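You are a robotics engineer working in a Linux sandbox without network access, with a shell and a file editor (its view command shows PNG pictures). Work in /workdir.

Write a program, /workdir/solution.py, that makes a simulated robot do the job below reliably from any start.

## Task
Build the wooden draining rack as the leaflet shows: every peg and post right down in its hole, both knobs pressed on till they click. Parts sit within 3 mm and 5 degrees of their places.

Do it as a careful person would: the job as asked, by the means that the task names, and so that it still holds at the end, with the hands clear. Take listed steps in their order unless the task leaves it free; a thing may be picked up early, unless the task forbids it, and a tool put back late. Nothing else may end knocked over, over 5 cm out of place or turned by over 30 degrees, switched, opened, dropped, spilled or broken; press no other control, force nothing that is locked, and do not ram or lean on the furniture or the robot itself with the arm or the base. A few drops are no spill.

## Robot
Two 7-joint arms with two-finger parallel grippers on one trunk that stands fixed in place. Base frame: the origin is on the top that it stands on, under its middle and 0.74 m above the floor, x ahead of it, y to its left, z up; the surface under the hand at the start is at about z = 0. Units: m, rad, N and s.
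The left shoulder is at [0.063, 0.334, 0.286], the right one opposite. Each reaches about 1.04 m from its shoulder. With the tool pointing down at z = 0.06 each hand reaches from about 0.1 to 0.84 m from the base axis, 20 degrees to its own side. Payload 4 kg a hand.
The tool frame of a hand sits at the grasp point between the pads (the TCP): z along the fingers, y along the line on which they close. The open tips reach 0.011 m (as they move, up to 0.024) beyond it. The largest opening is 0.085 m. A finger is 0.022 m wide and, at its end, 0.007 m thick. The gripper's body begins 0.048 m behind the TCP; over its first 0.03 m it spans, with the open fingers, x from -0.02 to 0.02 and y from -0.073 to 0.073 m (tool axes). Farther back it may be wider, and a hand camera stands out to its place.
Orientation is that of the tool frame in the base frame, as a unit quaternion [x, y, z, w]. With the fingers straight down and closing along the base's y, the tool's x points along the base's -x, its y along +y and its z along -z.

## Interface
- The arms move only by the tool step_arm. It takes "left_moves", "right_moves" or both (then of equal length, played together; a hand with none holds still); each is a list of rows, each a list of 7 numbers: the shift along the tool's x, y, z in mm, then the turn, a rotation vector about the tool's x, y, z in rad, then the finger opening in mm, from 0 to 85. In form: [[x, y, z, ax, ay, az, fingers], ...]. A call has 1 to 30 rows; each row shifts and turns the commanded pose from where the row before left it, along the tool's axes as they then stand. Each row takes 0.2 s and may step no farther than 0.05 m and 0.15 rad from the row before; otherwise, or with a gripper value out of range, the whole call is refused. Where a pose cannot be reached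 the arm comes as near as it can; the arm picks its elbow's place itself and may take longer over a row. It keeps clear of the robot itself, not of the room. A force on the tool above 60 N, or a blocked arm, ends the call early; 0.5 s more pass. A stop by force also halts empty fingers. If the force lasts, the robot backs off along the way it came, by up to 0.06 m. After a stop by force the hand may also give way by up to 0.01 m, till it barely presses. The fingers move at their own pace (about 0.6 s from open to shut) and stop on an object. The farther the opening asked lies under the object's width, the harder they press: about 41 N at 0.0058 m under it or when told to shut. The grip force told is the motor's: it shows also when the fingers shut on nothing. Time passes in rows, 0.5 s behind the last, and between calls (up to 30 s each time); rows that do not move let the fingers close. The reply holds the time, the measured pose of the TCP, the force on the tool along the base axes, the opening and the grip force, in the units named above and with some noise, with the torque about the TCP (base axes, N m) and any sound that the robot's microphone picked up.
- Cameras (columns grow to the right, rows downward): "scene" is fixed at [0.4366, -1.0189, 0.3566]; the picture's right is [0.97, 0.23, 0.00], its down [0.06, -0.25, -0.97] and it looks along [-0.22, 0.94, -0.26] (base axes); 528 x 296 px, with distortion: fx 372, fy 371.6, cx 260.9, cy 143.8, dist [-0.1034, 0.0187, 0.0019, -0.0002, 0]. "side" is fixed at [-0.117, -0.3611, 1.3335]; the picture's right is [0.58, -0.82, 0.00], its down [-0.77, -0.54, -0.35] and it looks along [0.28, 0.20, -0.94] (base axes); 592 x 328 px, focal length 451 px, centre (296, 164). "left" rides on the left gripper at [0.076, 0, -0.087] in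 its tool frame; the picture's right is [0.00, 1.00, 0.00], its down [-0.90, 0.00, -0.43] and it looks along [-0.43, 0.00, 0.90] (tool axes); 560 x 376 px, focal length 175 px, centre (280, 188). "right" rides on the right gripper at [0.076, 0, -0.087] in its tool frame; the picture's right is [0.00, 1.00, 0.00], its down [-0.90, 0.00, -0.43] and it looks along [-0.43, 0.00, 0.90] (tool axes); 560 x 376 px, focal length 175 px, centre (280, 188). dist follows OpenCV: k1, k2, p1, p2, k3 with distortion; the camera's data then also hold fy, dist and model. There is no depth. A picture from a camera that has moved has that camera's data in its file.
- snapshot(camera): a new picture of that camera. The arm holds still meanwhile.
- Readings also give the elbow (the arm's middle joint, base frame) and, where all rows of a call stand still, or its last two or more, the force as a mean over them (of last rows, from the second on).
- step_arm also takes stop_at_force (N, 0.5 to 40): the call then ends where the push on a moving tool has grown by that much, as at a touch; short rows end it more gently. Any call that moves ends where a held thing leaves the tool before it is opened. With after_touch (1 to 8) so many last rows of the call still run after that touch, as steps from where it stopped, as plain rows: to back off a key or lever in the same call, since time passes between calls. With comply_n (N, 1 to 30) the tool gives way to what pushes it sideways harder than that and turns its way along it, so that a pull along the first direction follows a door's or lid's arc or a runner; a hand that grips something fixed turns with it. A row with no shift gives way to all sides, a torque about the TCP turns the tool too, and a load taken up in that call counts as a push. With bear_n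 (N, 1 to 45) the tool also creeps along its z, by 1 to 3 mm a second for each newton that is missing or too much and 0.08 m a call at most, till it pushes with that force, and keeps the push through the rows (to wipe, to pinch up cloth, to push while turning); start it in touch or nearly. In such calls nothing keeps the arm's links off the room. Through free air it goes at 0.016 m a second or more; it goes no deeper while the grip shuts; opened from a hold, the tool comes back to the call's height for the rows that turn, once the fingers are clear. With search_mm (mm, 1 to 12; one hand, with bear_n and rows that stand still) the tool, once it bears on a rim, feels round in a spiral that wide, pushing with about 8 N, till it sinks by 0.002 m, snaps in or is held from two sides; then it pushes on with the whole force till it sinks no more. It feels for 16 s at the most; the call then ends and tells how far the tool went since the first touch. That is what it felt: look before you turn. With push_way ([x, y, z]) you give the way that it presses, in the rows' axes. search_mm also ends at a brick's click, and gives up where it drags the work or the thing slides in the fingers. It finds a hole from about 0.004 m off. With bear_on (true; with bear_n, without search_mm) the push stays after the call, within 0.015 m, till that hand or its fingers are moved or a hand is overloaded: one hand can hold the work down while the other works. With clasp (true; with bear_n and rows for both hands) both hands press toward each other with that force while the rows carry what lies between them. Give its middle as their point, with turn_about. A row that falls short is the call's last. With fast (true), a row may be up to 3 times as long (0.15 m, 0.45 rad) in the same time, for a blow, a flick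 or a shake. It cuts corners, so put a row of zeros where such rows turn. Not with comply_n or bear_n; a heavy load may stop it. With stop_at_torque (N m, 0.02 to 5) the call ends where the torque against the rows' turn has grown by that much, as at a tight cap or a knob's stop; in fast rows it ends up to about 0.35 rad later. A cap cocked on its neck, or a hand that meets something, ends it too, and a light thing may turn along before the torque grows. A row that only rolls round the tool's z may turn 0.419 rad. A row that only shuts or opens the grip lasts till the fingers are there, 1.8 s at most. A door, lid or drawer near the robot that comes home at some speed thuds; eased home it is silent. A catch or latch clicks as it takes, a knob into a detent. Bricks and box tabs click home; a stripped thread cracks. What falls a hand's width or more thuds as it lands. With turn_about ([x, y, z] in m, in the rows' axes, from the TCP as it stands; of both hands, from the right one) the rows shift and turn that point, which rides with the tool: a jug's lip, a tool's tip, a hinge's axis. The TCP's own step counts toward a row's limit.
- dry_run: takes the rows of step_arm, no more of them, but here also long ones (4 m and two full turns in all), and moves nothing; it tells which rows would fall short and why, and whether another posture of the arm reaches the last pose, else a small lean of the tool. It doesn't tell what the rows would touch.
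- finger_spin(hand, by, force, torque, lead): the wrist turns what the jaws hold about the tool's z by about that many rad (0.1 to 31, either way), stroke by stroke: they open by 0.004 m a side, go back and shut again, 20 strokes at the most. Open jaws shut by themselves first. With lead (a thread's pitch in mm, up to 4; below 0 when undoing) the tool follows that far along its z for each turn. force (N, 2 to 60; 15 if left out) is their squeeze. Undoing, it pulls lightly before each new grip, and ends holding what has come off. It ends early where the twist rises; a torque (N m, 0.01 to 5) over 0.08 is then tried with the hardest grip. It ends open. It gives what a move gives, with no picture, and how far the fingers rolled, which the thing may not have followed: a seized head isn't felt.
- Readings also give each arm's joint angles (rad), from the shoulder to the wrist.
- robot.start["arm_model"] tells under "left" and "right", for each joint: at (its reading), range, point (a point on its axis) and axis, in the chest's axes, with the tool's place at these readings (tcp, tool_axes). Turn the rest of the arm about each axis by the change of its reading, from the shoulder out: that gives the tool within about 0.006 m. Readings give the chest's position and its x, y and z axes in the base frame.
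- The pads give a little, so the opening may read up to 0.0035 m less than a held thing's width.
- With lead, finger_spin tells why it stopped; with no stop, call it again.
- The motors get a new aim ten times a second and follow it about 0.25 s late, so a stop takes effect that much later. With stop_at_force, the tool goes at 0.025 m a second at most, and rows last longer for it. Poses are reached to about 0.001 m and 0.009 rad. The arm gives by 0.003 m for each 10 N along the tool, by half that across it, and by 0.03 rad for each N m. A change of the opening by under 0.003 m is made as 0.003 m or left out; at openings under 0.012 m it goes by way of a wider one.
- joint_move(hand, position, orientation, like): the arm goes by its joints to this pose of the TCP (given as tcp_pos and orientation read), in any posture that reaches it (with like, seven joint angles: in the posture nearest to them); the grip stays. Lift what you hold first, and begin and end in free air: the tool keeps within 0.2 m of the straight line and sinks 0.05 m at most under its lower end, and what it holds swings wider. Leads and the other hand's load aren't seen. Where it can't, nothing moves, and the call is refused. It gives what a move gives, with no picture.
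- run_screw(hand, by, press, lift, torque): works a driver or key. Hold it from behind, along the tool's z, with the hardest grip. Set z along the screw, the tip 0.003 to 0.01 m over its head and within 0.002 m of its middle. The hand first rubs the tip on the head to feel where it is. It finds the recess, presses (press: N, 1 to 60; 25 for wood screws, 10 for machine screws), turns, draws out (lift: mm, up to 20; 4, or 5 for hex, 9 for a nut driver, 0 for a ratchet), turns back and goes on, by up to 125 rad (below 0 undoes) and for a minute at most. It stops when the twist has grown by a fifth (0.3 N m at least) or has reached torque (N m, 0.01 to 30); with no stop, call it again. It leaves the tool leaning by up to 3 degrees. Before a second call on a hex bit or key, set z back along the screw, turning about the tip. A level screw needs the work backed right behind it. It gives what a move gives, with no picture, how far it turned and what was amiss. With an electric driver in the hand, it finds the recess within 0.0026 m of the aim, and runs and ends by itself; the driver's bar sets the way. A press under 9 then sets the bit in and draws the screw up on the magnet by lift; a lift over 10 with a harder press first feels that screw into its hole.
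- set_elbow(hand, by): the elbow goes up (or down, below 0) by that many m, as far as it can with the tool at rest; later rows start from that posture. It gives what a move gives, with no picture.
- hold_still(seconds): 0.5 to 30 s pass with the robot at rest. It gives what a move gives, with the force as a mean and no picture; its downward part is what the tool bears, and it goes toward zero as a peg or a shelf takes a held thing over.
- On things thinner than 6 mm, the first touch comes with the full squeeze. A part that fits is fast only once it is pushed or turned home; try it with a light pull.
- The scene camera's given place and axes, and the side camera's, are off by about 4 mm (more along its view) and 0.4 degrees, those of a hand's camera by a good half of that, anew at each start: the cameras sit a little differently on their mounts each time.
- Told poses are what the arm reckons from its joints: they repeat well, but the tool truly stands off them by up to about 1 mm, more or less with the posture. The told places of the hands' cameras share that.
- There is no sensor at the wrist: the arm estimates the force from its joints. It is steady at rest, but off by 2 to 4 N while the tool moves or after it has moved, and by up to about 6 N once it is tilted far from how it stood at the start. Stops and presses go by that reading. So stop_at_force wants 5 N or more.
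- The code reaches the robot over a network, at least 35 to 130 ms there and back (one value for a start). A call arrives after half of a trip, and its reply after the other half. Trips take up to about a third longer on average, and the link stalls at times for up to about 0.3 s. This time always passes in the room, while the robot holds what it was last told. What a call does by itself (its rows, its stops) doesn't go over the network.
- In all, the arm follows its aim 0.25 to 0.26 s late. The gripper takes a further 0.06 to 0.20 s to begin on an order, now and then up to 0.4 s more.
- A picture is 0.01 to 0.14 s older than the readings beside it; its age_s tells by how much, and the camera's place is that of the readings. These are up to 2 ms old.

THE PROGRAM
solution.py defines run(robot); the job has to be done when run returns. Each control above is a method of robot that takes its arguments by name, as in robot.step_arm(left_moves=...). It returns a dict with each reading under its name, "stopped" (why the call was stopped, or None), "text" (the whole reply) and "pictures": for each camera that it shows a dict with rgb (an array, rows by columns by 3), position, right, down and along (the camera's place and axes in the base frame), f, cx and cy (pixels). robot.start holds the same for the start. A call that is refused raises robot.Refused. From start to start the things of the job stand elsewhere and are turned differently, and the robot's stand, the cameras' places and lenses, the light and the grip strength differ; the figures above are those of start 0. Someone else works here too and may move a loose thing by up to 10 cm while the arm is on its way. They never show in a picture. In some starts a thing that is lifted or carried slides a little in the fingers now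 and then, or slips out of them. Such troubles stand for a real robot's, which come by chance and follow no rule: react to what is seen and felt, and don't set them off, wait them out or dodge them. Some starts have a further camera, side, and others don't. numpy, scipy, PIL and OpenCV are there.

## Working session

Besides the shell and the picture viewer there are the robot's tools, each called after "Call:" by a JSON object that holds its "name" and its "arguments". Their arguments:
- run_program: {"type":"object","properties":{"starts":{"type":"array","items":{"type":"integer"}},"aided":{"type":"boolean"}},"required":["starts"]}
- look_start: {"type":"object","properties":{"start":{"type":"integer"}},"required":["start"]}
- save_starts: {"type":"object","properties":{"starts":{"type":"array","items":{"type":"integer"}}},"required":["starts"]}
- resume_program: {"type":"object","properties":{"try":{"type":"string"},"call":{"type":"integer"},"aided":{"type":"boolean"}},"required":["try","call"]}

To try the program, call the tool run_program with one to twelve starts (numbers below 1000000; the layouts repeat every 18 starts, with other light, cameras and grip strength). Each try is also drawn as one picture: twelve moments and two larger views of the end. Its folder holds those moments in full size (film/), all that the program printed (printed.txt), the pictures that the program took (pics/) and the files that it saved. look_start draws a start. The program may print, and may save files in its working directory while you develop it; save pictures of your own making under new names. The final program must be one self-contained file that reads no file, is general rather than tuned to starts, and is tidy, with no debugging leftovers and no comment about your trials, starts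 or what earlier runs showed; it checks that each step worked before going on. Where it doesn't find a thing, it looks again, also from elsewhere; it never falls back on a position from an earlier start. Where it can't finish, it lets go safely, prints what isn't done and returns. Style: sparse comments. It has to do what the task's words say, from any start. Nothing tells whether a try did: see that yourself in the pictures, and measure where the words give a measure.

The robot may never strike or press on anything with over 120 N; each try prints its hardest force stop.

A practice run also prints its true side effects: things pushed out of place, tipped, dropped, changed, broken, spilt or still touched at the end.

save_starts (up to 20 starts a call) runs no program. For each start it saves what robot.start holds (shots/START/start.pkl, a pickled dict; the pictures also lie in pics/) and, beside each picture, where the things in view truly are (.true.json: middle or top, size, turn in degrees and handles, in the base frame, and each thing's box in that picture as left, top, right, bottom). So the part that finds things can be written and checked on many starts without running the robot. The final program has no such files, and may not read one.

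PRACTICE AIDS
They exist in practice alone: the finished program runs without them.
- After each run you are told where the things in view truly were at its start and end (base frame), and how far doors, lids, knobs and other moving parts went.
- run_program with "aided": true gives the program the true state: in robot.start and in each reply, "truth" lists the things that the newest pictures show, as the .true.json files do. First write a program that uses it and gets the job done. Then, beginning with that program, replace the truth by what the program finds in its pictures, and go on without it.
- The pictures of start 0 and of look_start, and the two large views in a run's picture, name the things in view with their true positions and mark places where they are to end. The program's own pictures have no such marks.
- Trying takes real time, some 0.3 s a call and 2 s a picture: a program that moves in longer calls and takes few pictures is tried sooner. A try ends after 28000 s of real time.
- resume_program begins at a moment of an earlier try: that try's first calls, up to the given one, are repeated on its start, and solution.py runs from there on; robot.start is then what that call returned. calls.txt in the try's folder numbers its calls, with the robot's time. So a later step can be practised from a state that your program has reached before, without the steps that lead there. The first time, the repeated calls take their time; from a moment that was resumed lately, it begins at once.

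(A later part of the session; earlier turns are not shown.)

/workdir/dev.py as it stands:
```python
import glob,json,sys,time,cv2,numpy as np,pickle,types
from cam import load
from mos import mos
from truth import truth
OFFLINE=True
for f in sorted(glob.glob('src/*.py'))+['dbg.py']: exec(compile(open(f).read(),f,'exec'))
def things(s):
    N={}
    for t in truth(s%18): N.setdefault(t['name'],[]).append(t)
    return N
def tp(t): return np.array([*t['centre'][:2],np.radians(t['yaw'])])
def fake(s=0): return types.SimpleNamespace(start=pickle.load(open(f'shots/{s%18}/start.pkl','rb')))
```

View /workdir/runs/039_start2026/film.png

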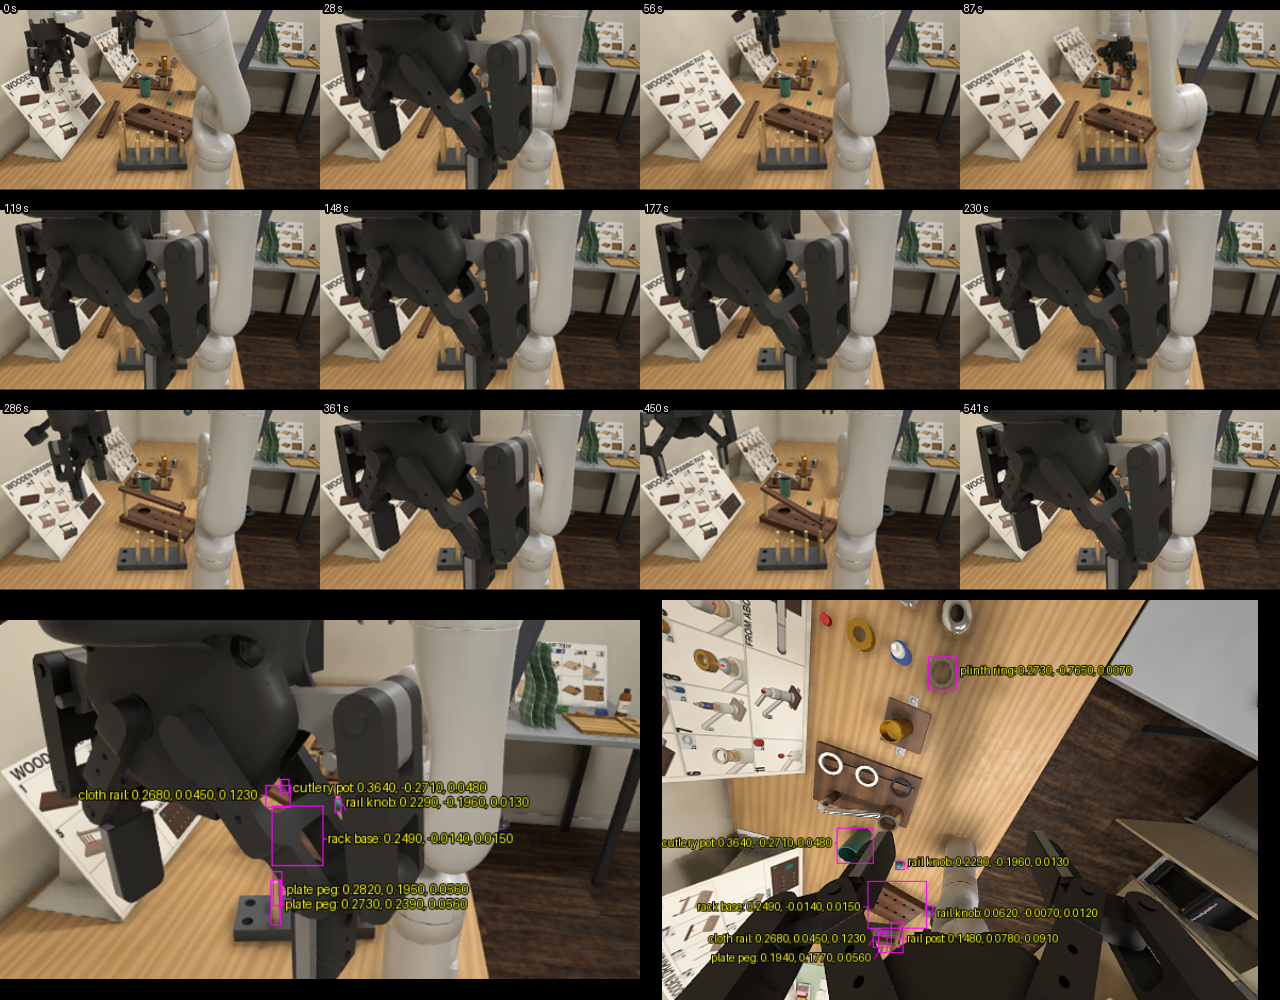

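View /workdir/runs/039_start2029/film.png

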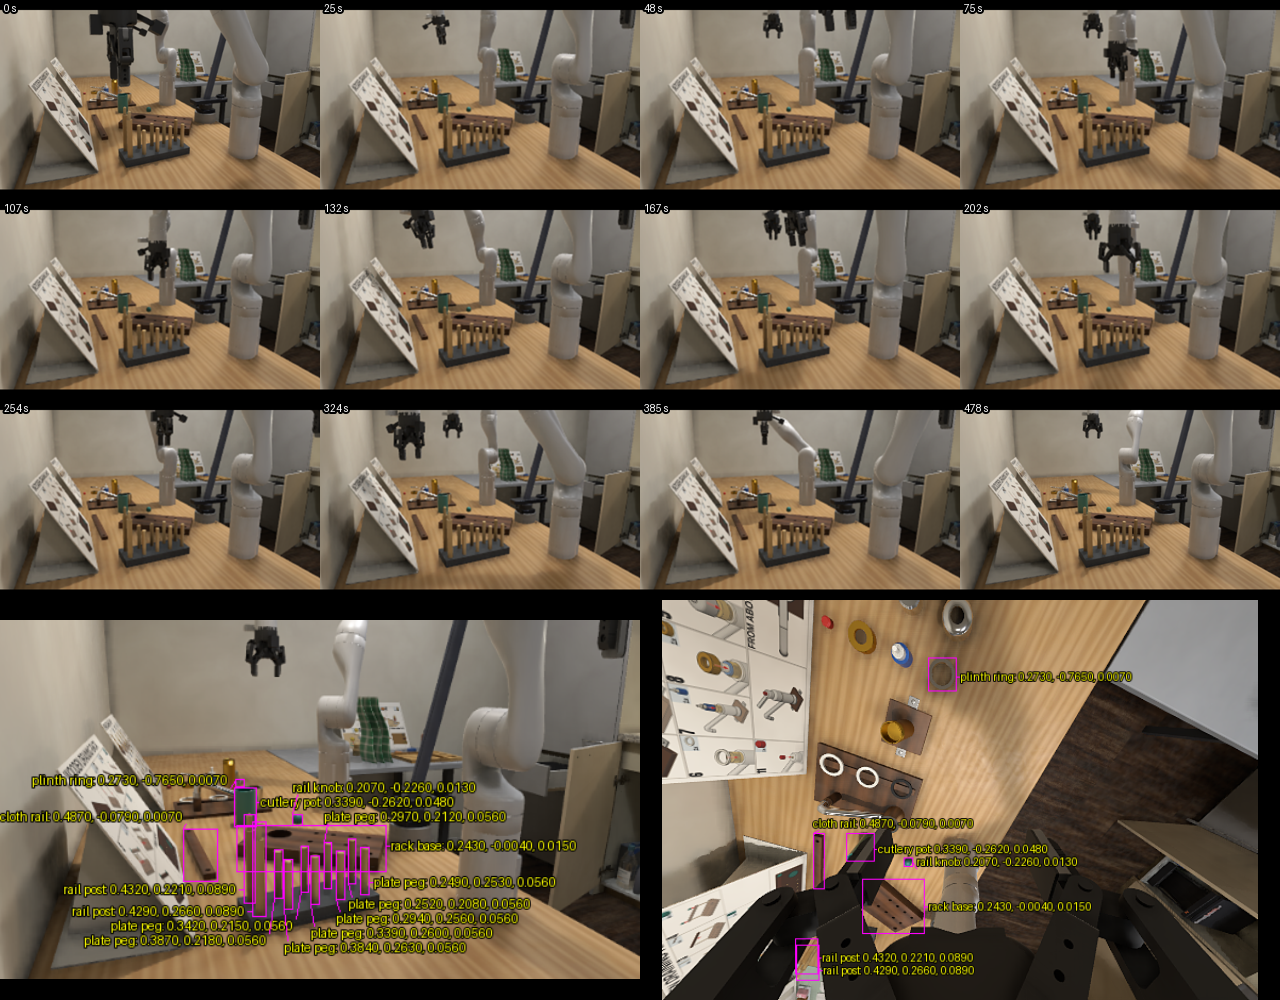

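```bash
cd /workdir && cat src/g_job.py
```

```text
# ---------------------------------------------------------------- the job

TILTS = {PEG: (0.15, 0.3, 0.0, 0.45, -0.15, 0.6), POST: (0.0, 0.15, 0.3, -0.15, 0.45),
         KNOB: (0.0, 0.15, -0.15, 0.3, -0.3, 0.45, -0.45, 0.6, -0.6, 0.7, -0.7),
         POT: (0.0, 0.15, -0.15, 0.3, -0.3, 0.45, 0.6), BAR: (-0.3, -0.45)}
TAMPS = {KNOB: (38, 45), POT: (12,)}
POKES = [(0, 0)] * 2 + [r * heading(a + 580 * r) for r in (0.0018, 0.0036) for a in (0, 2.1, 4.2)]


def foot_in_hand(kind, tilt, along):
    """Where a part's foot lies in the tool frame when it is held upright, this far along from its middle."""
    low = (finger_reach(kind.width) - kind.pinch) * np.cos(tilt) + 0.011 * abs(np.sin(tilt))
    return kind.pinch * UP - np.array([along, 0, max(kind.grip, low + 0.003)]) @ frame(0.0, tilt)


def over_rim(foot):
    return lift(foot, max(foot[2], BASE[2]) + HOVER)


@dataclasses.dataclass
class Grasp:
    cost: float
    arm: Arm
    opening: float
    pick: np.ndarray
    put: np.ndarray


class Job(Tidier):
    def __init__(self, robot):
        super().__init__(robot)
        knob_level = RAIL_LEVEL + RAIL[2]
        self.steps = ([(POST, self.plug, lift(hole, HOLE_FLOOR)) for hole in POST_HOLES]
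                      + [(BAR, self.fit_rail, lift(np.mean(POST_HOLES, 0), RAIL_LEVEL))]
                      + [(KNOB, self.fit_knob, lift(hole, knob_level)) for hole in POST_HOLES]
                      + [(PEG, self.plug, lift(hole, HOLE_FLOOR)) for hole in PEG_HOLES]
                      + [(POT, self.plug, lift(POT_HOLE, HOLE_FLOOR))])
        self.doubted, self.bound, self.proud = [], None, None

    # ---- picking up

    def grasps(self, part, seat):
        """Ways to bring the part's foot to the seat."""
        kind, relief, options = part.kind, self.bench.relief(part), []
        for arm, (rank, tilt), along in itertools.product(self.arms, enumerate(TILTS[kind]),
                                                          (0.012, 0.045) if kind is BAR else (0.0,)):
            offset = foot_in_hand(kind, tilt, along)
            puts = self.stances(arm, relief, kind.loose, offset, tilt, seat, self.headings(part, self.bench.base),
                                mark=over_rim(seat))
            for opening in (kind.opening, kind.width + 0.008):
                picks = self.stances(arm, relief, opening, offset, tilt, part.origin, self.headings(part, part),
                                     mark=over_rim(part.origin))
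                extra = 0.35 * rank + 0.7 * (arm is not self.active) + 60 * along + 300 * (kind.opening - opening)
                options += [Grasp(a + b + extra, arm, opening, pick, put)
                            for a, pick in picks for b, put in puts if a < 30]
        return options

    def headings(self, part, stand):
        return stand.pose[2] + np.array([0, np.pi]) if part.kind is BAR else None

    def hover(self, part, pose):
        return raised(pose, part.top + 0.047 - pose[2])

    def approach(self, part, seat):
        """A grasp with which an arm can take the part to the seat, and the path to above the part."""
        options, relief = self.grasps(part, seat), self.bench.relief(part)
        for _ in range(min(len(options), 30)):
            options.sort(key=lambda o: o.cost)
            grasp = options.pop(0)
            arm, pick, put = grasp.arm, grasp.pick, grasp.put
            note('plan', part.kind.name, grasp.cost, arm.name, grasp.opening, pick, put)
            path = self.way(arm, self.hover(part, pick), grasp.opening, [pick])
            if path is not None:
                cargo = (part.at(part.kind.cloud) - pick[:3]) @ frame(*pick[3:])
                for onward in relief.routes(arm, pick, raised(put, 0.04), part.kind.width, cargo)[:3]:
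                    if arm.can(dense([*path, pick, *onward, put])):
                        return grasp, path
            for other in options:
                unlike = norm(other.pick - pick if path is None else other.put - put)
                other.cost += 3 * (other.arm is arm and unlike < 0.35)
        return None, None

    def pick(self, part, seat):
        """Picks up an upright part so that it can go to the seat, and tells whether a hand could."""
        grasp, path = self.approach(part, seat)
        if grasp is None:
            return False
        arm, pick, before = grasp.arm, grasp.pick, part.pose
        stand = self.bench.holder if part in self.bench.holder.riders else None if part in self.bench.rods else part
        self.fly(arm, path, grasp.opening, stand)
        if stand:
            self.sight(arm, stand)
        swing = wrap(part.pose[2] - before[2])
        pick = np.r_[part.origin[:2] + turn(pick[:2] - before[:2], swing), pick[2], pick[3] + swing, pick[4]]
        arm.follow([np.r_[pick[:2], arm.tcp[2], pick[3:]]])
        if arm.shift(pick[:3] - arm.tcp, stop_at_force=8):
            raise Trouble('the hand met something on its way to the %s' % part.kind.name, stand or part, part)
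        self.grip(arm, part, grasp.opening)
        arm.shift(0.025 * UP, 0.01)
        return True

    # ---- putting in

    def deliver(self, arm, spot, height):
        """Carries the held part upright to a height over a spot given in the base's frame."""
        part, base = arm.load, self.bench.base
        offset, up = arm.hold[0], arm.hold[1][:, 2]
        for _, put in self.stances(arm, self.bench.relief(part), part.kind.loose, offset, np.arctan2(-up[0], -up[2]),
                                   base.at(spot), self.headings(part, base), 5, mark=over_rim(base.at(spot))):
            path = self.way(arm, raised(put, height - spot[2]), then=[put])
            if path is not None:
                return self.fly(arm, path, watch=base)
        raise Trouble('the %s cannot be brought to its place' % part.kind.name, part)

    def nudge(self, arm, target):
        """Brings the foot of the held part to the target, and tells whether it met something on the way."""
        for _ in range(5):
            miss = target - arm.load.origin
            if norm(miss[:2]) < 0.0005 and abs(miss[2]) < 0.002:
                break
            if arm.shift(miss * (1, 1, abs(miss[2]) > 0.002), stop_at_force=8):
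                return True
        return False

    def gauge(self, arm, view, *reaches):
        """Corrects where the held part's foot is; a long part is taken to have swung about the pinch."""
        part = arm.load
        view = view.close_up() if part.kind is KNOB else self.bench.past_riders(view, part)
        for reach in reaches:
            move, agree = trace(view, part, reach, high=0.025)
            note('   gauge', move * 1000, agree)
            if agree > 0.5:
                if part.kind is not KNOB:
                    swing = np.cross(UP, -move) @ arm.axes[:, 1] / (arm.tcp - part.origin)[2]
                    part.axes = Rotation.from_rotvec(swing * arm.axes[:, 1]).as_matrix() @ part.axes
                part.origin = part.origin + move
                arm.carry(part)
                return

    def lower(self, arm, depth, force, pace=0.004):
        """Lowers the held part's foot to the depth, and tells whether it met something before."""
        return arm.shift((depth - arm.load.origin[2]) * UP, pace, stop_at_force=force)

    def touched(self, arm, level):
        """The held part's foot has met a face at this level, which shows how low it hangs."""
        arm.load.origin = lift(arm.load.origin, level - 0.0005)
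        arm.carry(arm.load)

    def is_home(self, part, excess):
        if part.kind is KNOB:
            return excess > -0.008 and self.heard[-1:] == ['snap']
        return abs(excess) < 0.003

    def release(self, arm, spot):
        """Lets go of the part at its spot on the base, and notes if it may not be right down."""
        part, base = arm.load, self.bench.base
        note('RESULT', part.kind.name, (part.origin - base.at(spot)) * 1000)
        self.proud, excess = part, part.origin[2] - spot[2]
        arm.carry(None)
        part.origin, part.axes = base.at(spot), base.axes
        base.riders.append(part)
        arm.grip(part.kind.loose)
        arm.shift((self.hover(part, arm.pose) - arm.pose)[:3])
        if self.is_home(part, excess):
            self.proud = None
        if not self.bench.shows([self.sight(arm, base)], part):
            raise Trouble('the %s has not stayed in its place' % part.kind.name, part)

    def tamp(self, part, force):
        """Presses on a fitted part's top with shut fingers, and tells how much too high that stands."""
        relief, tip = self.bench.relief(part), finger_reach(0.0) * UP
        top = np.array([0, -0.026 * (part.kind is POT), part.kind.height])
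        options = [(cost + 20 * abs(tilt) + (arm is not self.active), arm, pose)
                   for arm, tilt in itertools.product(self.arms, (0.0, 0.15, -0.15, 0.3))
                   for cost, pose in self.stances(arm, relief, 0.0, tip, tilt, part.at(top))]
        for _, arm, pose in sorted(options, key=lambda o: o[0]):
            path = self.way(arm, raised(pose, 0.03), then=[pose])
            if path is not None:
                break
        else:
            raise Trouble('no hand can press on the %s' % part.kind.name)
        self.fly(arm, path, 0.0, self.bench.base)
        self.sight(arm, self.bench.base)
        arm.shift(part.at(top) + 0.01 * UP - arm.tcp - arm.axes @ tip, stop_at_force=8)
        if arm.shift((part.top - 0.01 - (arm.tcp + arm.axes @ tip)[2]) * UP, 0.003, stop_at_force=8):
            arm.press(force, 6)
        excess = (arm.tcp + arm.axes @ tip)[2] - part.top
        note('RESULT tamp', part.kind.name, excess * 1000, self.heard)
        arm.shift(0.03 * UP)
        return excess

    def drive_home(self, part):
        home = any(self.is_home(part, self.tamp(part, force)) for force in TAMPS.get(part.kind, (25,)))
        self.proud = None
        if not home:
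            self.bench.base.riders.remove(part)
            raise Trouble('the %s is not right down' % part.kind.name, part)

    def enter(self, arm, spot, offset, insist):
        """One try at getting the held part's foot into its hole. It pushes on where the foot is in the chamfer."""
        part, base, rim = arm.load, self.bench.base, BASE[2]
        self.gauge(arm, self.sight(arm, base), 0.006)
        if self.nudge(arm, base.at(lift(spot, rim + HOVER))):
            self.touched(arm, rim)
            self.nudge(arm, lift(part.origin, rim + HOVER))
        self.gauge(arm, arm.look(), 0.006, 0.015)
        if part.lean > 0.04:
            return False
        self.nudge(arm, base.at(lift(spot[:2] + offset, rim + 0.004)))
        if self.lower(arm, rim - 0.006, 7, 0.002) and part.origin[2] > rim - 0.0009 and not insist:
            self.touched(arm, rim)
        elif self.lower(arm, spot[2] - 0.006, 14) and part.origin[2] > rim - 0.007:
            arm.press(14, search_mm=2)
        note('   lowered', offset, (part.origin - base.at(spot)) * 1000)
        return part.origin[2] < rim - 0.007

    def plug(self, arm, spot):
        part = arm.load
        self.deliver(arm, spot, BASE[2] + SIGHT)
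        for count, offset in enumerate(POKES):
            if self.enter(arm, spot, offset, count == 1):
                break
            arm.shift((BASE[2] + SIGHT - part.origin[2]) * UP, 0.015)
            if part.lean > 0.04:
                self.deliver(arm, spot, BASE[2] + SIGHT)
        else:
            raise Trouble('the %s does not go into its hole' % part.kind.name, part)
        arm.press(20)
        self.release(arm, spot)

    def fit_rail(self, arm, spot):
        rail, base = arm.load, self.bench.base
        top = HOLE_FLOOR + POST.height
        self.deliver(arm, spot, top + 0.02)
        self.nudge(arm, base.at(lift(spot, top + HOVER) + (0, 0.035, 0)))
        view = self.sight(arm, base)
        pose, agree = Shape(RAIL, RAIL_BORES, 0.6, rail.origin[2]).fit(view, rail.pose, 0.005, 0.024)
        note('   rail', (pose - rail.pose) * 1000, agree)
        if agree > 0.4:
            rail.put(pose)
            arm.carry(rail)
        for _ in range(3):
            swing = wrap(2 * (base.pose[2] - rail.pose[2])) / 2
            if abs(swing) > 0.0015:
                arm.follow([arm.pose + [0, 0, 0, swing, 0]])
        self.nudge(arm, base.at(lift(spot, top + 0.004)))
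        self.lower(arm, spot[2] - 0.012, 12)
        note('   lowered', 0, (rail.origin - base.at(spot)) * 1000)
        if rail.origin[2] > spot[2] + 0.008:
            arm.press(12, search_mm=4)
        if abs(rail.origin[2] - spot[2]) > 0.008:
            arm.shift((top + 0.025 - rail.origin[2]) * UP, 0.01)
            raise Trouble('the rail does not go onto the posts', rail)
        arm.press(15)
        self.release(arm, spot)

    def fit_knob(self, arm, spot):
        knob, top = arm.load, HOLE_FLOOR + POST.height
        self.deliver(arm, spot, top + 0.018)
        self.heard.clear()
        for _ in range(3):
            self.gauge(arm, self.sight(arm, self.bench.base), 0.005, 0.012)
            self.nudge(arm, self.bench.base.at(lift(spot, top + 0.003)))
            if not self.lower(arm, spot[2] - 0.008, 10):
                arm.shift(0.04 * UP, 0.015)
                raise Trouble('the post is not under the knob', self.bench.base, knob)
            note('   lowered', 0, (knob.origin - self.bench.base.at(spot)) * 1000)
            if knob.origin[2] > top - 0.004:
                arm.press(12, search_mm=3)
            if knob.origin[2] < top - 0.004:
                break
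            arm.shift((top + 0.018 - knob.origin[2]) * UP)
        else:
            raise Trouble('the knob does not go onto its post', knob)
        arm.press(30, 6)
        if self.heard[-1:] == ['pop']:
            arm.shift(0.035 * UP, 0.015)
            raise Trouble('the knob has sprung off its post', knob)
        self.release(arm, spot)

    # ---- the order of work

    def to_do(self):
        base = self.bench.base
        return [s for s in self.steps if not any(norm(p.origin - base.at(s[2])) < 0.005 for p in base.riders)]

    def clear_up_doubt(self, part):
        """Looks for the part afresh; one that is in a hand is set down first."""
        bench = self.bench
        for arm in self.arms:
            if arm.load is part:
                self.set_down(arm)
        stand = next((s for s in (bench.base, bench.holder) if part in s.riders), None)
        before = part.origin, part.axes
        seats = [bench.base.at(spot) for kind, _, spot in self.to_do()[:1] if kind is part.kind]
        self.seek(part, self.doubted, seats + [part.origin] * bool(stand))
        if stand and norm(part.origin - before[0]) < 0.004 and part.lean < 0.05:
            part.origin, part.axes = before
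        elif stand:
            stand.riders.remove(part)
        bench.confirmed.append(part)

    def survey(self):
        """Checks from above where the loose parts are."""
        views = sum(self.overlook(OUTLOOKS[0]).values(), [])
        self.doubted += self.bench.find_all(views, self.held() + self.bench.astray()) + self.bench.astray()
        self.doubted = [p for p in self.doubted if p not in self.held()]

    def advance(self, kind, method, spot):
        """Fits the next part, or does one thing toward that."""
        bench = self.bench
        spare = [p for p in bench.others(*bench.base.riders) if p.kind is kind]
        part = (self.held() + bench.astray() + sorted(spare, key=lambda p: p in bench.holder.riders))[0]
        if part in self.held() and (part.kind is not kind or part is not self.bound):
            self.doubted.append(part)
        elif part in self.held() or part.kind is kind and part.lean < 0.05 and self.pick(part, bench.base.at(spot)):
            self.bound = part
            method(next(arm for arm in self.arms if arm.load), spot)
            bench.confirmed = []
        else:
            self.bound = None
            self.doubted.append(self.tidy(part))

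    def inspect(self):
        bench = self.bench
        views = self.peer(bench.base.origin, 0.08, 0.27)
        bench.stayed(views, bench.base)
        self.doubted += [p for p in bench.base.riders if p not in bench.confirmed and not bench.shows(views, p)]
        return not self.doubted

    def build(self):
        self.prepare()
        setbacks, shaken, fewest = 0, False, len(self.steps)
        for _ in range(80):
            try:
                if shaken:
                    self.survey()
                    self.inspect()
                    shaken = False
                while self.doubted:
                    self.clear_up_doubt(self.doubted[0])
                    self.doubted = [p for p in self.doubted if p is not self.doubted[0]]
                if self.proud in self.bench.base.riders:
                    self.drive_home(self.proud)
                elif self.to_do():
                    self.advance(*self.to_do()[0])
                elif self.inspect():
                    return
            except Trouble as trouble:
                print('Looking again:', trouble)
                note('TROUBLE', trouble)
                setbacks += 1
                if setbacks > 9:
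                    break
                self.doubted += trouble.parts
                shaken = not any(p in self.held() for p in trouble.parts) or setbacks % 2 == 0
            if len(self.to_do()) < fewest:
                setbacks, fewest = 0, len(self.to_do())
        raise Lost('too much went wrong')

    def withdraw(self):
        for arm in self.arms:
            if arm.load:
                with contextlib.suppress(Trouble):
                    self.set_down(arm)
            if arm.load:
                self.let_go(arm)
        if self.active:
            self.park(self.active)


def run(robot):
    job = Job(robot)
    try:
        job.build()
    except Exception as reason:
        left = [kind.name for kind, _, _ in job.to_do()]
        print('Not done (%s). Still to do: %s.' % (reason, ', '.join(left + ['the last check'])))
    with contextlib.suppress(Trouble, robot.Refused):
        job.withdraw()
```

```bash
cd /workdir; cat rep.py; cat v1.py; cat dbg.py; ls runs/039_start2029 runs/039_start2029/pics | head -80
```

```text
from dev import *
import dev
def states(d):
    S=[];f=open(d+'/state.pkl','rb')
    try:
        while 1: S.append(pickle.load(f))
    except EOFError: pass
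    fs=sorted((x for x in glob.glob(d+'/pics/*.png') if not x.split('/')[-1].startswith('000')),key=lambda x:int(x.split('/')[-1].split('_')[0]))
    return {s['n']:dict(s,f=fs[s['n']-1]) for s in S}
def scene(s):
    B=Bench([Arm(fake(),n,[]) for n in ('left','right')]); c=load(s['f'])
    for p,(o,a) in zip(B.parts,s['parts']): p.origin,p.axes=o.copy(),a.copy()
    B.holder.riders=[p for p in B.rods if abs(p.origin[2]-0.008)<1e-6]
    v=View(c,s['gap'],s['mount']); v.rgb=c['rgb']
    return B,v,(B.parts[s['load']] if s['load'] is not None else None)
def zoom(v,centre,w,h,K,parts=(),pts=None,label=''):
    x0,y0=int(np.clip(centre[0]-w/2,0,560-w)),int(np.clip(centre[1]-h/2,0,376-h))
    im=cv2.resize(v.rgb[y0:y0+h,x0:x0+w,::-1],None,fx=K,fy=K,interpolation=cv2.INTER_CUBIC)
    def dr(U,col):
        for u in U: cv2.circle(im,tuple(np.round((u-[x0,y0]+0.5)*K-0.5).astype(int)),0 if K<4 else 1,col,-1)
    for p in parts:
        for s in p.solids(): dr(outline(v,s)[0][::2],(0,255,0))
    if pts is not None: dr(v.project(pts),(0,0,255))
    cv2.putText(im,str(label),(2,12),0,0.45,(0,255,255),1)
    return im
def job_at(run,n):
    """A Job as it stood at look n (arm poses not restored)."""
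    d=glob.glob('runs/'+run.replace('_','_start'))[0]; S=states(d)
    J=Job(fake()); B=J.bench
    def setp(s):
        for p,(o,a) in zip(B.parts,s['parts']): p.origin,p.axes=o.copy(),a.copy()
    setp(S[15]); mounts={S[k]['arm']:S[k]['mount'] for k in sorted(S)}
    first=[View(load(S[k]['f']),S[k]['gap'],mounts[S[k]['arm']]) for k in range(1,15)]
    B.find_table(first[:8]); B.map_clutter(first)
    if hasattr(B,'remember'): B.remember(first[:8])
    setp(S[n])
    B.holder.riders=[p for p in B.rods if abs(p.origin[2]-0.008)<1e-6]
    B.base.riders=[p for p in B.parts[2:] if any(norm(p.origin-B.base.at(s[2]))<0.0015 for s in J.steps)]
    return J,S
def view_of(s):
    c=load(s['f']); v=View(c,s['gap'],s['mount']); v.rgb=c['rgb']; return v
def topmap(B,*skip,K=1):
    h=B.heights(*skip)[1]; im=cv2.applyColorMap(np.uint8(np.clip(h*850,0,255)),cv2.COLORMAP_JET); im[(h==0)]=255; im[(h==0)&~B.table[FINE_IN_COARSE]]=160
    return np.ascontiguousarray(im[::-1,::-1])
def mp(xy): i,j=FINE.index(xy); return (int(FINE.shape[1]-1-j),int(FINE.shape[0]-1-i))
if __name__=='__main__':
    out=[]
    for a in sys.argv[1:]:
        d,ns=a.split(':'); d=glob.glob('runs/'+d.replace('_','_start'))[0]; S=states(d)
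        for n in ns.split(','):
            B,v,p=scene(S[int(n)])
            out.append(zoom(v,(280,200),90,150,3,[p] if p else [],BASE_SHAPE.points(v,B.base.pose)[0],a.split(':')[0]+':'+n))
    mos(out,'viz/a.png',6,1)
from rep import *
out=[]
for a in sys.argv[1:]:
    d,ns=a.split(':'); d=glob.glob('runs/'+d.replace('_','_start'))[0]; S=states(d)
    for n in ns.split(','):
        s=S[int(n)]; im=cv2.imread(s['f']); cv2.putText(im,n,(2,14),0,0.5,(0,255,255),1); out.append(im)
mos(out,'viz/a.png',3,1)

np.set_printoptions(suppress=True,linewidth=250,precision=3)
import os,time
LOG=open('log.txt','w') if not globals().get('OFFLINE') else None
def _f(x):
    if isinstance(x,(float,np.floating)): return '%.3f'%x
    if isinstance(x,(tuple,list)): return '('+' '.join(_f(y) for y in x)+')'
    if isinstance(x,np.ndarray) and x.ndim==1: return '['+' '.join(('%.1f' if abs(x).max()>4 else '%.3f')%y for y in x)+']'
    return str(x)
NCALL=[0]
def note(*a):
    s=' '.join(_f(x) for x in a)
    if LOG: LOG.write(s+'\n'); LOG.flush()
    elif globals().get('VERBOSE'): print(s)
def note_move(arm,r,rows,how):
    ex=[l[:150] for l in r['text'].split('\n') if not l.startswith(('hardest','left_','right_','chest','clock','truth','left joints','right joints','stopped'))]
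    note('     ',arm.name[0],'t%.0f'%r['clock'],len(rows),arm.tcp*1000,'%.3f %.3f'%tuple(arm.pose[3:]),'F%.0f,%.0f,%.0f'%tuple(r[arm.name+'_wrist_force']),'e%.0f/%.0f'%(arm.elbow_height*1000,((arm.shoulder+arm.elbow(arm.pose))[2]-arm.elbow_height)*1000),'g%.1f'%(arm.gap*1000),
         ('foot '+_f(arm.load.origin*1000)) if arm.load else '',{k[:6]:v for k,v in how.items() if k!='push_way'} or '',('STOP '+r['stopped'].split(':',1)[-1][:50]) if r['stopped'] else '',ex or '')
_look=Arm.look
def _look2(self):
    v=_look(self); NCALL[0]+=1; v.n=NCALL[0]
    note('    look#%d'%NCALL[0],self.name[0])
    if LOG and 'JOB' in globals():
        import pickle
        B=JOB[0].bench
        with open('state.pkl','ab') as f: pickle.dump(dict(n=NCALL[0],arm=self.name,gap=self.gap,mount=self.mount,load=B.parts.index(self.load) if self.load else None,parts=[(p.origin,p.axes) for p in B.parts]),f)
    return v
Arm.look=_look2
_init=Job.__init__
def _init2(self,robot):
    _init(self,robot); globals()['JOB']=[self]
Job.__init__=_init2
runs/039_start2029:
calls.txt
film
film.png
pics
printed.txt
solution.py

runs/039_start2029/pics:
000_left.json
000_left.png
000_right.json
000_right.png
000_scene.json
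000_scene.png
000_side.json
000_side.png
017_right.json
017_right.png
020_right.json
020_right.png
024_right.json
024_right.png
027_right.json
027_right.png
036_left.json
036_left.png
040_left.json
040_left.png
043_left.json
043_left.png
047_left.json
047_left.png
053_left.json
053_left.png
056_left.json
056_left.png
060_left.json
060_left.png
071_right.json
071_right.png
074_right.json
074_right.png
078_right.json
078_right.png
084_right.json
084_right.png
089_right.json
089_right.png
093_right.json
093_right.png
096_right.json
096_right.png
100_right.json
100_right.png
108_left.json
108_left.png
112_left.json
112_left.png
115_left.json
115_left.png
118_left.json
118_left.png
123_left.json
123_left.png
126_left.json
126_left.png
130_left.json
130_left.png
133_left.json
133_left.png
136_left.json
136_left.png
140_left.json
140_left.png
144_left.json
144_left.png
147_left.json
147_left.png
151_left.json
```

```bash
cd /workdir && cat src/d_bench.py | sed -n 1,60p; sed -n 160,300p src/d_bench.py; cat src/e_move.py
```

```text
# ---------------------------------------------------------------- knowing where things are

LOOKS = {BOARD: ('wood', [0.028]), BAR: ('wood', [0.012]), BLOCK: ('slate', [0.02]),
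         KNOB: ('teal', [0.013]), POT: ('teal', [0.015, 0.08])}


def pixel_move(view, point, shift):
    """The level move of a point that shifts it so in the picture."""
    return view.back(view.project(point) + shift, point[2]) - point


def trace(view, part, reach, low=-1.0, high=1.0):
    """How far a round part's outline between two of its heights lies from where it is thought to be."""
    uv, normal, points = (np.vstack(x) for x in zip(*[outline(view, s) for s in part.solids()]))
    height = (points - part.origin) @ part.axes[:, 2]
    keep = (height >= low) & (height <= high)
    if keep.sum() < 6:
        return np.zeros(3), 0.0
    if part.kind is KNOB or (part.kind is POT and high > 0.05):
        image, contrast = -view.red, 0.1
    else:
        image = view.jade if part.kind is POT else view.gold
        inside = np.percentile(view.pick(image, uv[keep] - 3 * normal[keep]), 70)
        contrast = 0.15 * max(inside, 0.1)
    middle = points[keep].mean(0)
    pixels = max(reach * view.f / norm(middle - view.pos), 2.0)
    shift, agree = match(view, image, uv[keep], normal[keep], pixels, contrast)
    return pixel_move(view, middle, shift), agree


class Bench:
    """The parts, and the heights of whatever else stands on the table."""

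    def __init__(self, arms):
        self.base, self.holder, self.rail, self.pot = Part(BOARD), Part(BLOCK), Part(BAR), Part(POT)
        self.knobs = [Part(KNOB), Part(KNOB)]
        self.rods = [Part(POST, (*uv, SOCKET_FLOOR)) for uv in SOCKETS[:2]]
        self.rods += [Part(PEG, (*uv, SOCKET_FLOOR)) for uv in SOCKETS[2:]]
        self.holder.riders = list(self.rods)
        self.parts = [self.base, self.holder, self.rail, self.pot, *self.knobs, *self.rods]
        for part in (self.holder, self.pot):
            part.put((-1.0, 0.0, 0.0))
        self.trunk = [Part(MAST)] + [Part(COLUMN, lift(arm.shoulder, 0.0)) for arm in arms]
        self.clutter = np.full(FINE.shape, 0.28, np.float32)
        self.table, self.wall = np.zeros(COARSE.shape, bool), np.inf
        self.confirmed, self.first_views = [], []

    def others(self, *skip):
        return [p for p in self.parts if p not in skip]

    def heights(self, *skip):
        """The heights of all but these parts: as they are likely to be, and at worst."""
        known = FINE.paint([s for p in self.trunk + self.others(*skip) for s in p.solids()])
        known[FINE.xy[..., 0] >= self.wall] = 1.0
        inward = cv2.distanceTransform(np.uint8(self.clutter > 0), cv2.DIST_L2, 5) * FINE.cell
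        return np.maximum(known, np.minimum(self.clutter, 0.02 + 1.7 * inward)), np.maximum(known, self.clutter)

    def relief(self, *skip):
        layer, heights = LOOKS[kind]
        image = np.min([COARSE.mosaic(views, layer, z) for z in heights], 0) * self.table
        if kind not in SHAPES:
            # The leaflet shows such things too, but without bare table round them.
            disc = np.float32(COARSE.disc(0.02 + kind.width))
            image *= step(cv2.filter2D(COARSE.mosaic(views, 'table', 0.0), -1, disc / disc.sum()), 0.1, 0.35)
        size = np.ptp(kind.solids[0], axis=0) if kind in SHAPES else (kind.width,)
        former, best = part.pose, (0.0, part.pose)
        for score, pose in COARSE.spots(image, size, 3, self.area(part)):
            pose[2] = former[2] + wrap(2 * (pose[2] - former[2])) / 2
            for flip in [0, np.pi][:(score > 0.15) * (1 + (kind is BOARD))]:
                part.put(pose + [0, 0, flip])
                if kind in SHAPES:
                    part.put(SHAPES[kind].search(self.nearest(views, part.origin)[:3], part.pose, 0.018, 0.07))
                else:
                    part.put(self.locate(views, part, 0.27 * kind.width)[0])
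                if kind is BLOCK:
                    self.face_holder(views)
                fitted, agree = self.locate(views, part, 0.005)
                note('   find', kind.name, score, fitted, agree)
                if agree + score > best[0] and agree > 0.45:
                    best = (agree + score, fitted)
        part.put(best[1])
        return best[0] > 0.8

    def remember(self, views):
        """Keeps these views without the parts, so that nothing else in them is later taken for one."""
        self.first_views = [v.without(self.parts, 4) for v in views]

    def hunt(self, views, kind, known, centre, reach, seats):
        """The places where a part of this kind may lie anyhow, or sit at one of the seats, as scores and poses."""
        clues = [Clues(v, kind, self.base, self.holder, known + self.trunk) for v in views]
        taken = np.maximum(cv2.erode(self.clutter, FINE.disc(0.02)), FINE.paint([p.solids()[0] for p in self.trunk]))
        area = self.table & (taken[COARSE_IN_FINE] == 0) & (norm(COARSE.xy - centre[:2]) < reach)
        props = self.relief(*self.others(self.base, self.holder, *known)).maps[0.014][COARSE_IN_FINE]
        starts = guesses(clues, kind, self.ground(), props, area)
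        starts += [(np.r_[seat + kind.middle, self.base.pose[2], 0, 0], True) for seat in seats
                   if norm((seat - centre)[:2]) < reach]
        before = [Clues(v, kind, self.base, self.holder, self.trunk) for v in self.first_views]
        fits = [(score - 1.5 * max(backing(closest(before, pose[:3], 3), kind, pose), 0), pose)
                for score, pose in (polish(clues, kind, *start) for start in starts)]
        leads = []
        for score, pose in sorted(fits, key=lambda lead: -lead[0]):
            if all(norm(pose[:3] - other[:3]) > 0.04 for _, other in leads):
                leads.append((score, settle(kind, pose)))
        note('   hunt', kind.name, len(views), [(f[0], f[1][:3], f[1][3:5]) for f in leads[:3]])
        return leads

    def shows(self, views, part):
        """Tells whether the views bear out the part's pose, or at least don't speak against it."""
        higher = [p for p in self.others(part) if p.top > part.middle[2] + 0.002]
        clues = [Clues(v, part.kind, self.base, self.holder, higher) for v in views]
        support = [c.support(part.kind, part.origin, part.axes) * c.pixel(part.middle) for c in clues]
        note('   shows', part.kind.name, np.array(support) / (part.kind.width * part.kind.length))
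        return (np.mean(support) > -0.045 * part.kind.width * part.kind.length or part in self.rods
                and any(trace(self.past_riders(v, part), part, 0.002, low=0.022)[1] > 0.5 for v in views))

    def face_holder(self, views):
        """Turns the holder so that the posts are at the end where tall edges show."""
        scores, posts = [], [p for p in self.holder.riders if p.kind is POST]
        for _ in range(2):
            self.holder.put(self.holder.pose + [0, 0, np.pi])
            total = 0.0
            for view, post in itertools.product(views, posts):
                uv, normal, points = outline(view, post.solids()[0])
                keep = (points[:, 2] > 0.11) & view.sees(points)
                image = np.log(view.grey + 10)
                rises = [view.rises(s * image, uv[keep], normal[keep], 2.0)[1] for s in (-1, 1)]
                total += step(np.maximum(*rises), 0.02, 0.08).sum() - 0.4 * keep.sum()
            scores.append(total)
        note('   face', scores)
        if scores[0] > scores[1]:
            self.holder.put(self.holder.pose + [0, 0, np.pi])

    def find_table(self, views):
        bare = cv2.morphologyEx(np.uint8(COARSE.mosaic(views, 'table', 0.0) > 0.5), cv2.MORPH_OPEN, COARSE.disc(0.008))
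        labels, _ = ndimage.label(bare)
        sizes = np.bincount(labels.flat) * (np.arange(labels.max() + 1) > 0)
        cells = np.argwhere(sizes[labels] > 0.2 * sizes.max())[:, ::-1].astype(np.int32)
        self.table = cv2.fillConvexPoly(np.zeros_like(bare), cv2.convexHull(cells), 1) > 0
        self.wall = COARSE.xy[self.table][:, 0].max()

    def find_all(self, views, skip):
        """Finds the parts that stand on the table, and returns those that it misses."""
        if not self.table.any():
            self.find_table(views)
        loose = [p for p in (self.base, self.holder, self.rail, self.pot, *self.knobs)
                 if p not in self.base.riders + skip]
        self.confirmed = [p for p in loose if self.stayed(views, p)]
        known, missed = self.confirmed + self.base.riders * (self.base in self.confirmed), []
        for part in loose:
            if part in known:
                continue
            if self.find(views, part, known):
                known += [part, *part.riders]
                part.range = 0.16
            else:
                missed.append(part)
        return missed

    def map_clutter(self, views):
        """Whatever hides the table and is no part counts as high as no view sees the table through it."""
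        def bare(xy, z):
            points = lift(xy, z)
            seen = np.array([v.sees(points) for v in views])
            return (seen & np.array([v.sample(v.table, points) > 0.6 for v in views])).sum(0), seen.sum(0)
        parts = cv2.dilate(COARSE.paint([s for p in self.parts for s in p.solids()]), COARSE.disc(0.012)) > 0
        free, seen = bare(COARSE.xy, 0.0)
        covered = (free <= 0.25 * seen) & ~parts & (COARSE.xy[..., 0] > 0.12)
        covered = cv2.morphologyEx(np.uint8(covered), cv2.MORPH_OPEN, COARSE.disc(0.012)) > 0
        heights = np.zeros(COARSE.shape, np.float32)
        for z in np.arange(0.04, 0.29, 0.02):
            heights[covered] = z
            free, seen = bare(COARSE.xy[covered], z)
            covered[covered] = free <= (seen > 3)
        heights = np.where(heights > 0, cv2.morphologyEx(heights, cv2.MORPH_CLOSE, COARSE.disc(0.024)), 0)
        self.clutter = heights[FINE_IN_COARSE]


# ---------------------------------------------------------------- getting about and looking round

OUTLOOKS = [[(0.30, 0.42, 0.36, 0, 0.15), (0.30, 0.15, 0.36, 0, 0.15),
             (0.30, 0.02, 0.36, -1.57, 0), (0.33, 0.22, 0.36, -2.9, 0)],
            [(0.22, 0.56, 0.36, 1.2, 0), (0.40, 0.30, 0.38, 0, 0), (0.24, 0.10, 0.34, -2.6, 0)]]

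SURE = 0.07


class Mover:
    """The two arms at the bench; one works while the other waits at the side."""

    def __init__(self, robot):
        self.heard = []
        self.arms = [Arm(robot, name, self.heard) for name in ('right', 'left')]
        self.bench = Bench(self.arms)
        self.active = None

    def held(self):
        return [arm.load for arm in self.arms if arm.load]

    def way(self, arm, goal, opening=0.0, then=()):
        """A path to the goal that the arm can follow and go on from, or None. The other arm makes room."""
        if self.active not in (None, arm):
            self.park(self.active)
        arm.raise_elbow()
        relief, opening = self.bench.relief(arm.load), max(opening, arm.opening, arm.gap)
        paths = relief.routes(arm, arm.pose, goal, opening, arm.cargo())
        return next((p for p in paths if arm.can(dense([*p, *then]))), None)

    def fly(self, arm, path, opening=None, watch=None, detours=2):
        """Follows the path; comes down gently, and only if the watched part is still in its place."""
        self.active = arm
        aloft = np.argmax(norm((path - path[-1]) * (1, 1, 0, 1, 1)) < 1e-6) + 1
        for leg in np.array_split(path[:aloft], aloft // 20 + 1):
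            if not arm.follow(leg, opening):
                if arm.stopped:
                    raise Trouble('the %s arm met something' % arm.name)
                path = self.way(arm, path[-1]) if detours else None
                if path is None:
                    raise Shortfall('the %s arm fell short' % arm.name)
                return self.fly(arm, path, opening, watch, detours - 1)
            arm.raise_elbow()
        if watch:
            self.sight(arm, watch)
        if arm.tcp[2] > path[-1, 2] + 0.003:
            self.creep(arm, path[-1], 12)

    def creep(self, arm, pose, force=8):
        """Goes straight to the pose's place, which should be free."""
        if arm.shift(pose[:3] - arm.tcp, stop_at_force=force):
            raise Trouble('the %s hand met something' % arm.name)

    def sight(self, arm, part):
        view = arm.look()
        if not self.bench.sight(view, part):
            raise Trouble('the %s is not where it was' % part.kind.name, part)
        return view

    def travel(self, arm, goal, opening=None):
        """Goes to the goal if it can, and tells whether it did."""
        path = self.way(arm, np.array(goal, float), opening or 0.0)
        with contextlib.suppress(Shortfall):
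            if path is not None:
                self.fly(arm, path, opening)
                return True
        return False

    def park(self, arm):
        rest = np.r_[arm.shoulder[:2] + (0.12, 0.31 * arm.side), 0.40, 1.2 * arm.side, 0.0]
        self.active = arm
        if not self.travel(arm, rest):
            arm.follow([raised(arm.pose, max(0.38 - arm.tcp[2], 0))])
            if arm.tcp[2] < 0.27 or not arm.swing(rest):
                raise Trouble('the %s arm cannot get out of the way' % arm.name)
        self.active = None

    def stances(self, arm, relief, opening, offset, tilt, target, psi=None, count=2, cargo=NOTHING, mark=None):
        """The best few hand poses, unlike each other, that put a point of the tool frame at the target.

        The cargo, in the tool frame, needs room too; the mark should be in the camera's view.
        """
        bearing, axes = arm.bearing(np.r_[target, 0, 0]), frame(0.0, tilt)
        psi = bearing + (np.arange(-3.1, 3.11, 0.1) if psi is None else wrap(np.asarray(psi) - bearing))
        poses = np.c_[np.tile(target, (len(psi), 1)), psi, np.full(len(psi), tilt)]
        poses[:, :3] = spread(-(axes @ offset)[None], poses)[:, 0]
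        cost = (np.maximum(arm.strain(poses), arm.strain(raised(poses, 0.05))) + 0.1 * abs(psi - bearing)
                + relief.crowding(spread(np.vstack([relief.hand(opening, tilt), cargo @ axes.T]), poses))
                + 30 * (relief.overlap(arm.limbs(poses), 0.014) > 0))
        if mark is not None:
            line = mark + np.linspace(0.15, 1, 18)[:, None] * (spread((axes @ CAMERA)[None], poses) - mark)
            cost += 9 * (relief.overlap(line, 0.004) > 0)
        best = []
        while len(best) < count and cost.min() < 100:
            k = cost.argmin()
            best.append((cost[k], poses[k]))
            cost[abs(psi - psi[k]) < 0.8] = np.inf
        return best

    def circle(self, arm, point, aside, height):
        """Views of a point from three sides."""
        relief, opening = self.bench.relief(arm.load), None if arm.load else 0.085
        bearing, views = arm.bearing(np.r_[point, 0, 0]), []
        for psi in bearing + np.array([2.0, 0.0, -2.0]) * np.copysign(1, arm.pose[3] - bearing):
            pose = np.r_[point[:2] + aside * heading(psi), height, psi, 0.0]
            pose[0] = max(pose[0], 0.22 if height > 0.2 else 0.1)
            out = arm.wrist(pose)[:2]
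            pose[:2] += out / norm(out) * max(0.29 - norm(out), 0)
            hand = np.vstack([relief.hand(0.085, 0.0), arm.cargo() @ frame(0.0).T])
            pose[0] -= max(spread(hand, pose[None])[..., 0].max() + 0.035 - self.bench.wall, 0)
            pose = raised(pose, max(relief.overlap(spread(hand, pose[None]), 0.022)[0], 0))
            if self.travel(arm, pose, opening):
                views.append(arm.look().without(self.held(), 3))
        return views

    def peer(self, point, aside, height):
        """Such views, by the arm that is best placed for them and if need be by the other too."""
        views = []
        for arm in sorted(self.arms, key=lambda a: a.strain(np.r_[point[:2], height, a.bearing(np.r_[point, 0, 0]), 0])
                          + 4 * (a is not self.active) - 200 * bool(a.load)):
            if len(views) < 3 - bool(self.held()):
                views += self.circle(arm, point, aside, height)
        return views

    def overlook(self, poses):
        """Each arm's views from these places, which are given for the left one."""
        views = {arm: [] for arm in self.arms}
        for arm in sorted(self.arms, key=lambda a: a is not self.active):
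            for pose in poses:
                if self.travel(arm, np.multiply(pose, (1, arm.side, 1, arm.side, 1))):
                    views[arm].append(arm.look().without(self.held(), 3))
        return views

    def prepare(self):
        """Finds the parts, and the error of each hand's camera on its mount."""
        bench, views = self.bench, {arm: [] for arm in self.arms}
        for arm in self.arms:
            arm.follow([raised(arm.pose, max(0.38 - arm.tcp[2], 0))], 0.085)
        for arm in sorted(self.arms, key=lambda a: -a.side * a.tcp[1]):
            self.park(arm)
        for poses in OUTLOOKS:
            views = {arm: views[arm] + more for arm, more in self.overlook(poses).items()}
            every = sum(views.values(), [])
            missed = bench.find_all(every, [])
            if not missed:
                break
        else:
            raise Trouble('cannot find the ' + ' and the '.join(p.kind.name for p in missed))
        bench.map_clutter(every)
        for arm in self.arms[::-1]:
            close = self.circle(arm, bench.base.origin, 0.0, 0.22)
            arm.mount, pose = calibrate(close, bench.base.pose, arm.mount)
            note('cal', arm.name, len(close), arm.mount * 1000, pose)
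            bench.base.put(pose)
            views[arm] += close
            for view in views[arm]:
                view.remount(arm.mount)
        bench.find_all(every, [])
        bench.remember(every)
        bench.map_clutter(sum(views.values(), []))

    def seek(self, part, doubted, seats):
        """Finds a part that may have been moved or have fallen: from near its last place, then from elsewhere."""
        bench, known = self.bench, self.bench.others(part, *doubted)
        loose = [p for p in known if p not in (bench.base, bench.holder)]
        if part not in bench.base.riders + bench.holder.riders:
            part.origin = part.origin - UP * (part.at(part.kind.corners)[:, 2].min())
        last, checked, best = part.middle, [], (0.0, None, [])
        views = self.peer(last, 0.06, 0.27)
        for poses, reach in zip([[], *OUTLOOKS], (0.35, 0.6, 1.0)):
            views += sum(self.overlook(poses).values(), [])
            if part in (bench.base, bench.holder):
                if bench.stayed(views, part) or bench.find(views, part, [p for p in known if p not in part.riders]):
                    return
                continue
            leads, fresh = bench.hunt(views, part.kind, loose, last, reach, seats), []
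            for score, pose in sorted(leads, key=lambda lead: -lead[0] / (1 + 3 * norm(lead[1][:3] - last)))[:3]:
                if best[0] < SURE and score > 0.02 and all(norm(pose[:3] - place) > 0.03 for place in checked):
                    checked.append(pose[:3])
                    part.lay(pose)
                    fresh += self.peer(pose[:3], 0.04, part.top + 0.05)
                    near = bench.nearest(views + fresh, pose[:3])[:6]
                    close = [(*lead, near) for lead in bench.hunt(near, part.kind, loose, pose[:3], 0.07, seats)]
                    best = max([best] + close, key=lambda lead: lead[0])
            if best[0] > SURE:
                break
            views = fresh or views
        score, pose, views = best
        if score < 0.6 * SURE:
            raise Lost('cannot find the %s' % part.kind.name)
        part.lay(orient_knob([v.without(loose) for v in views], pose) if part.kind is KNOB else pose)
```

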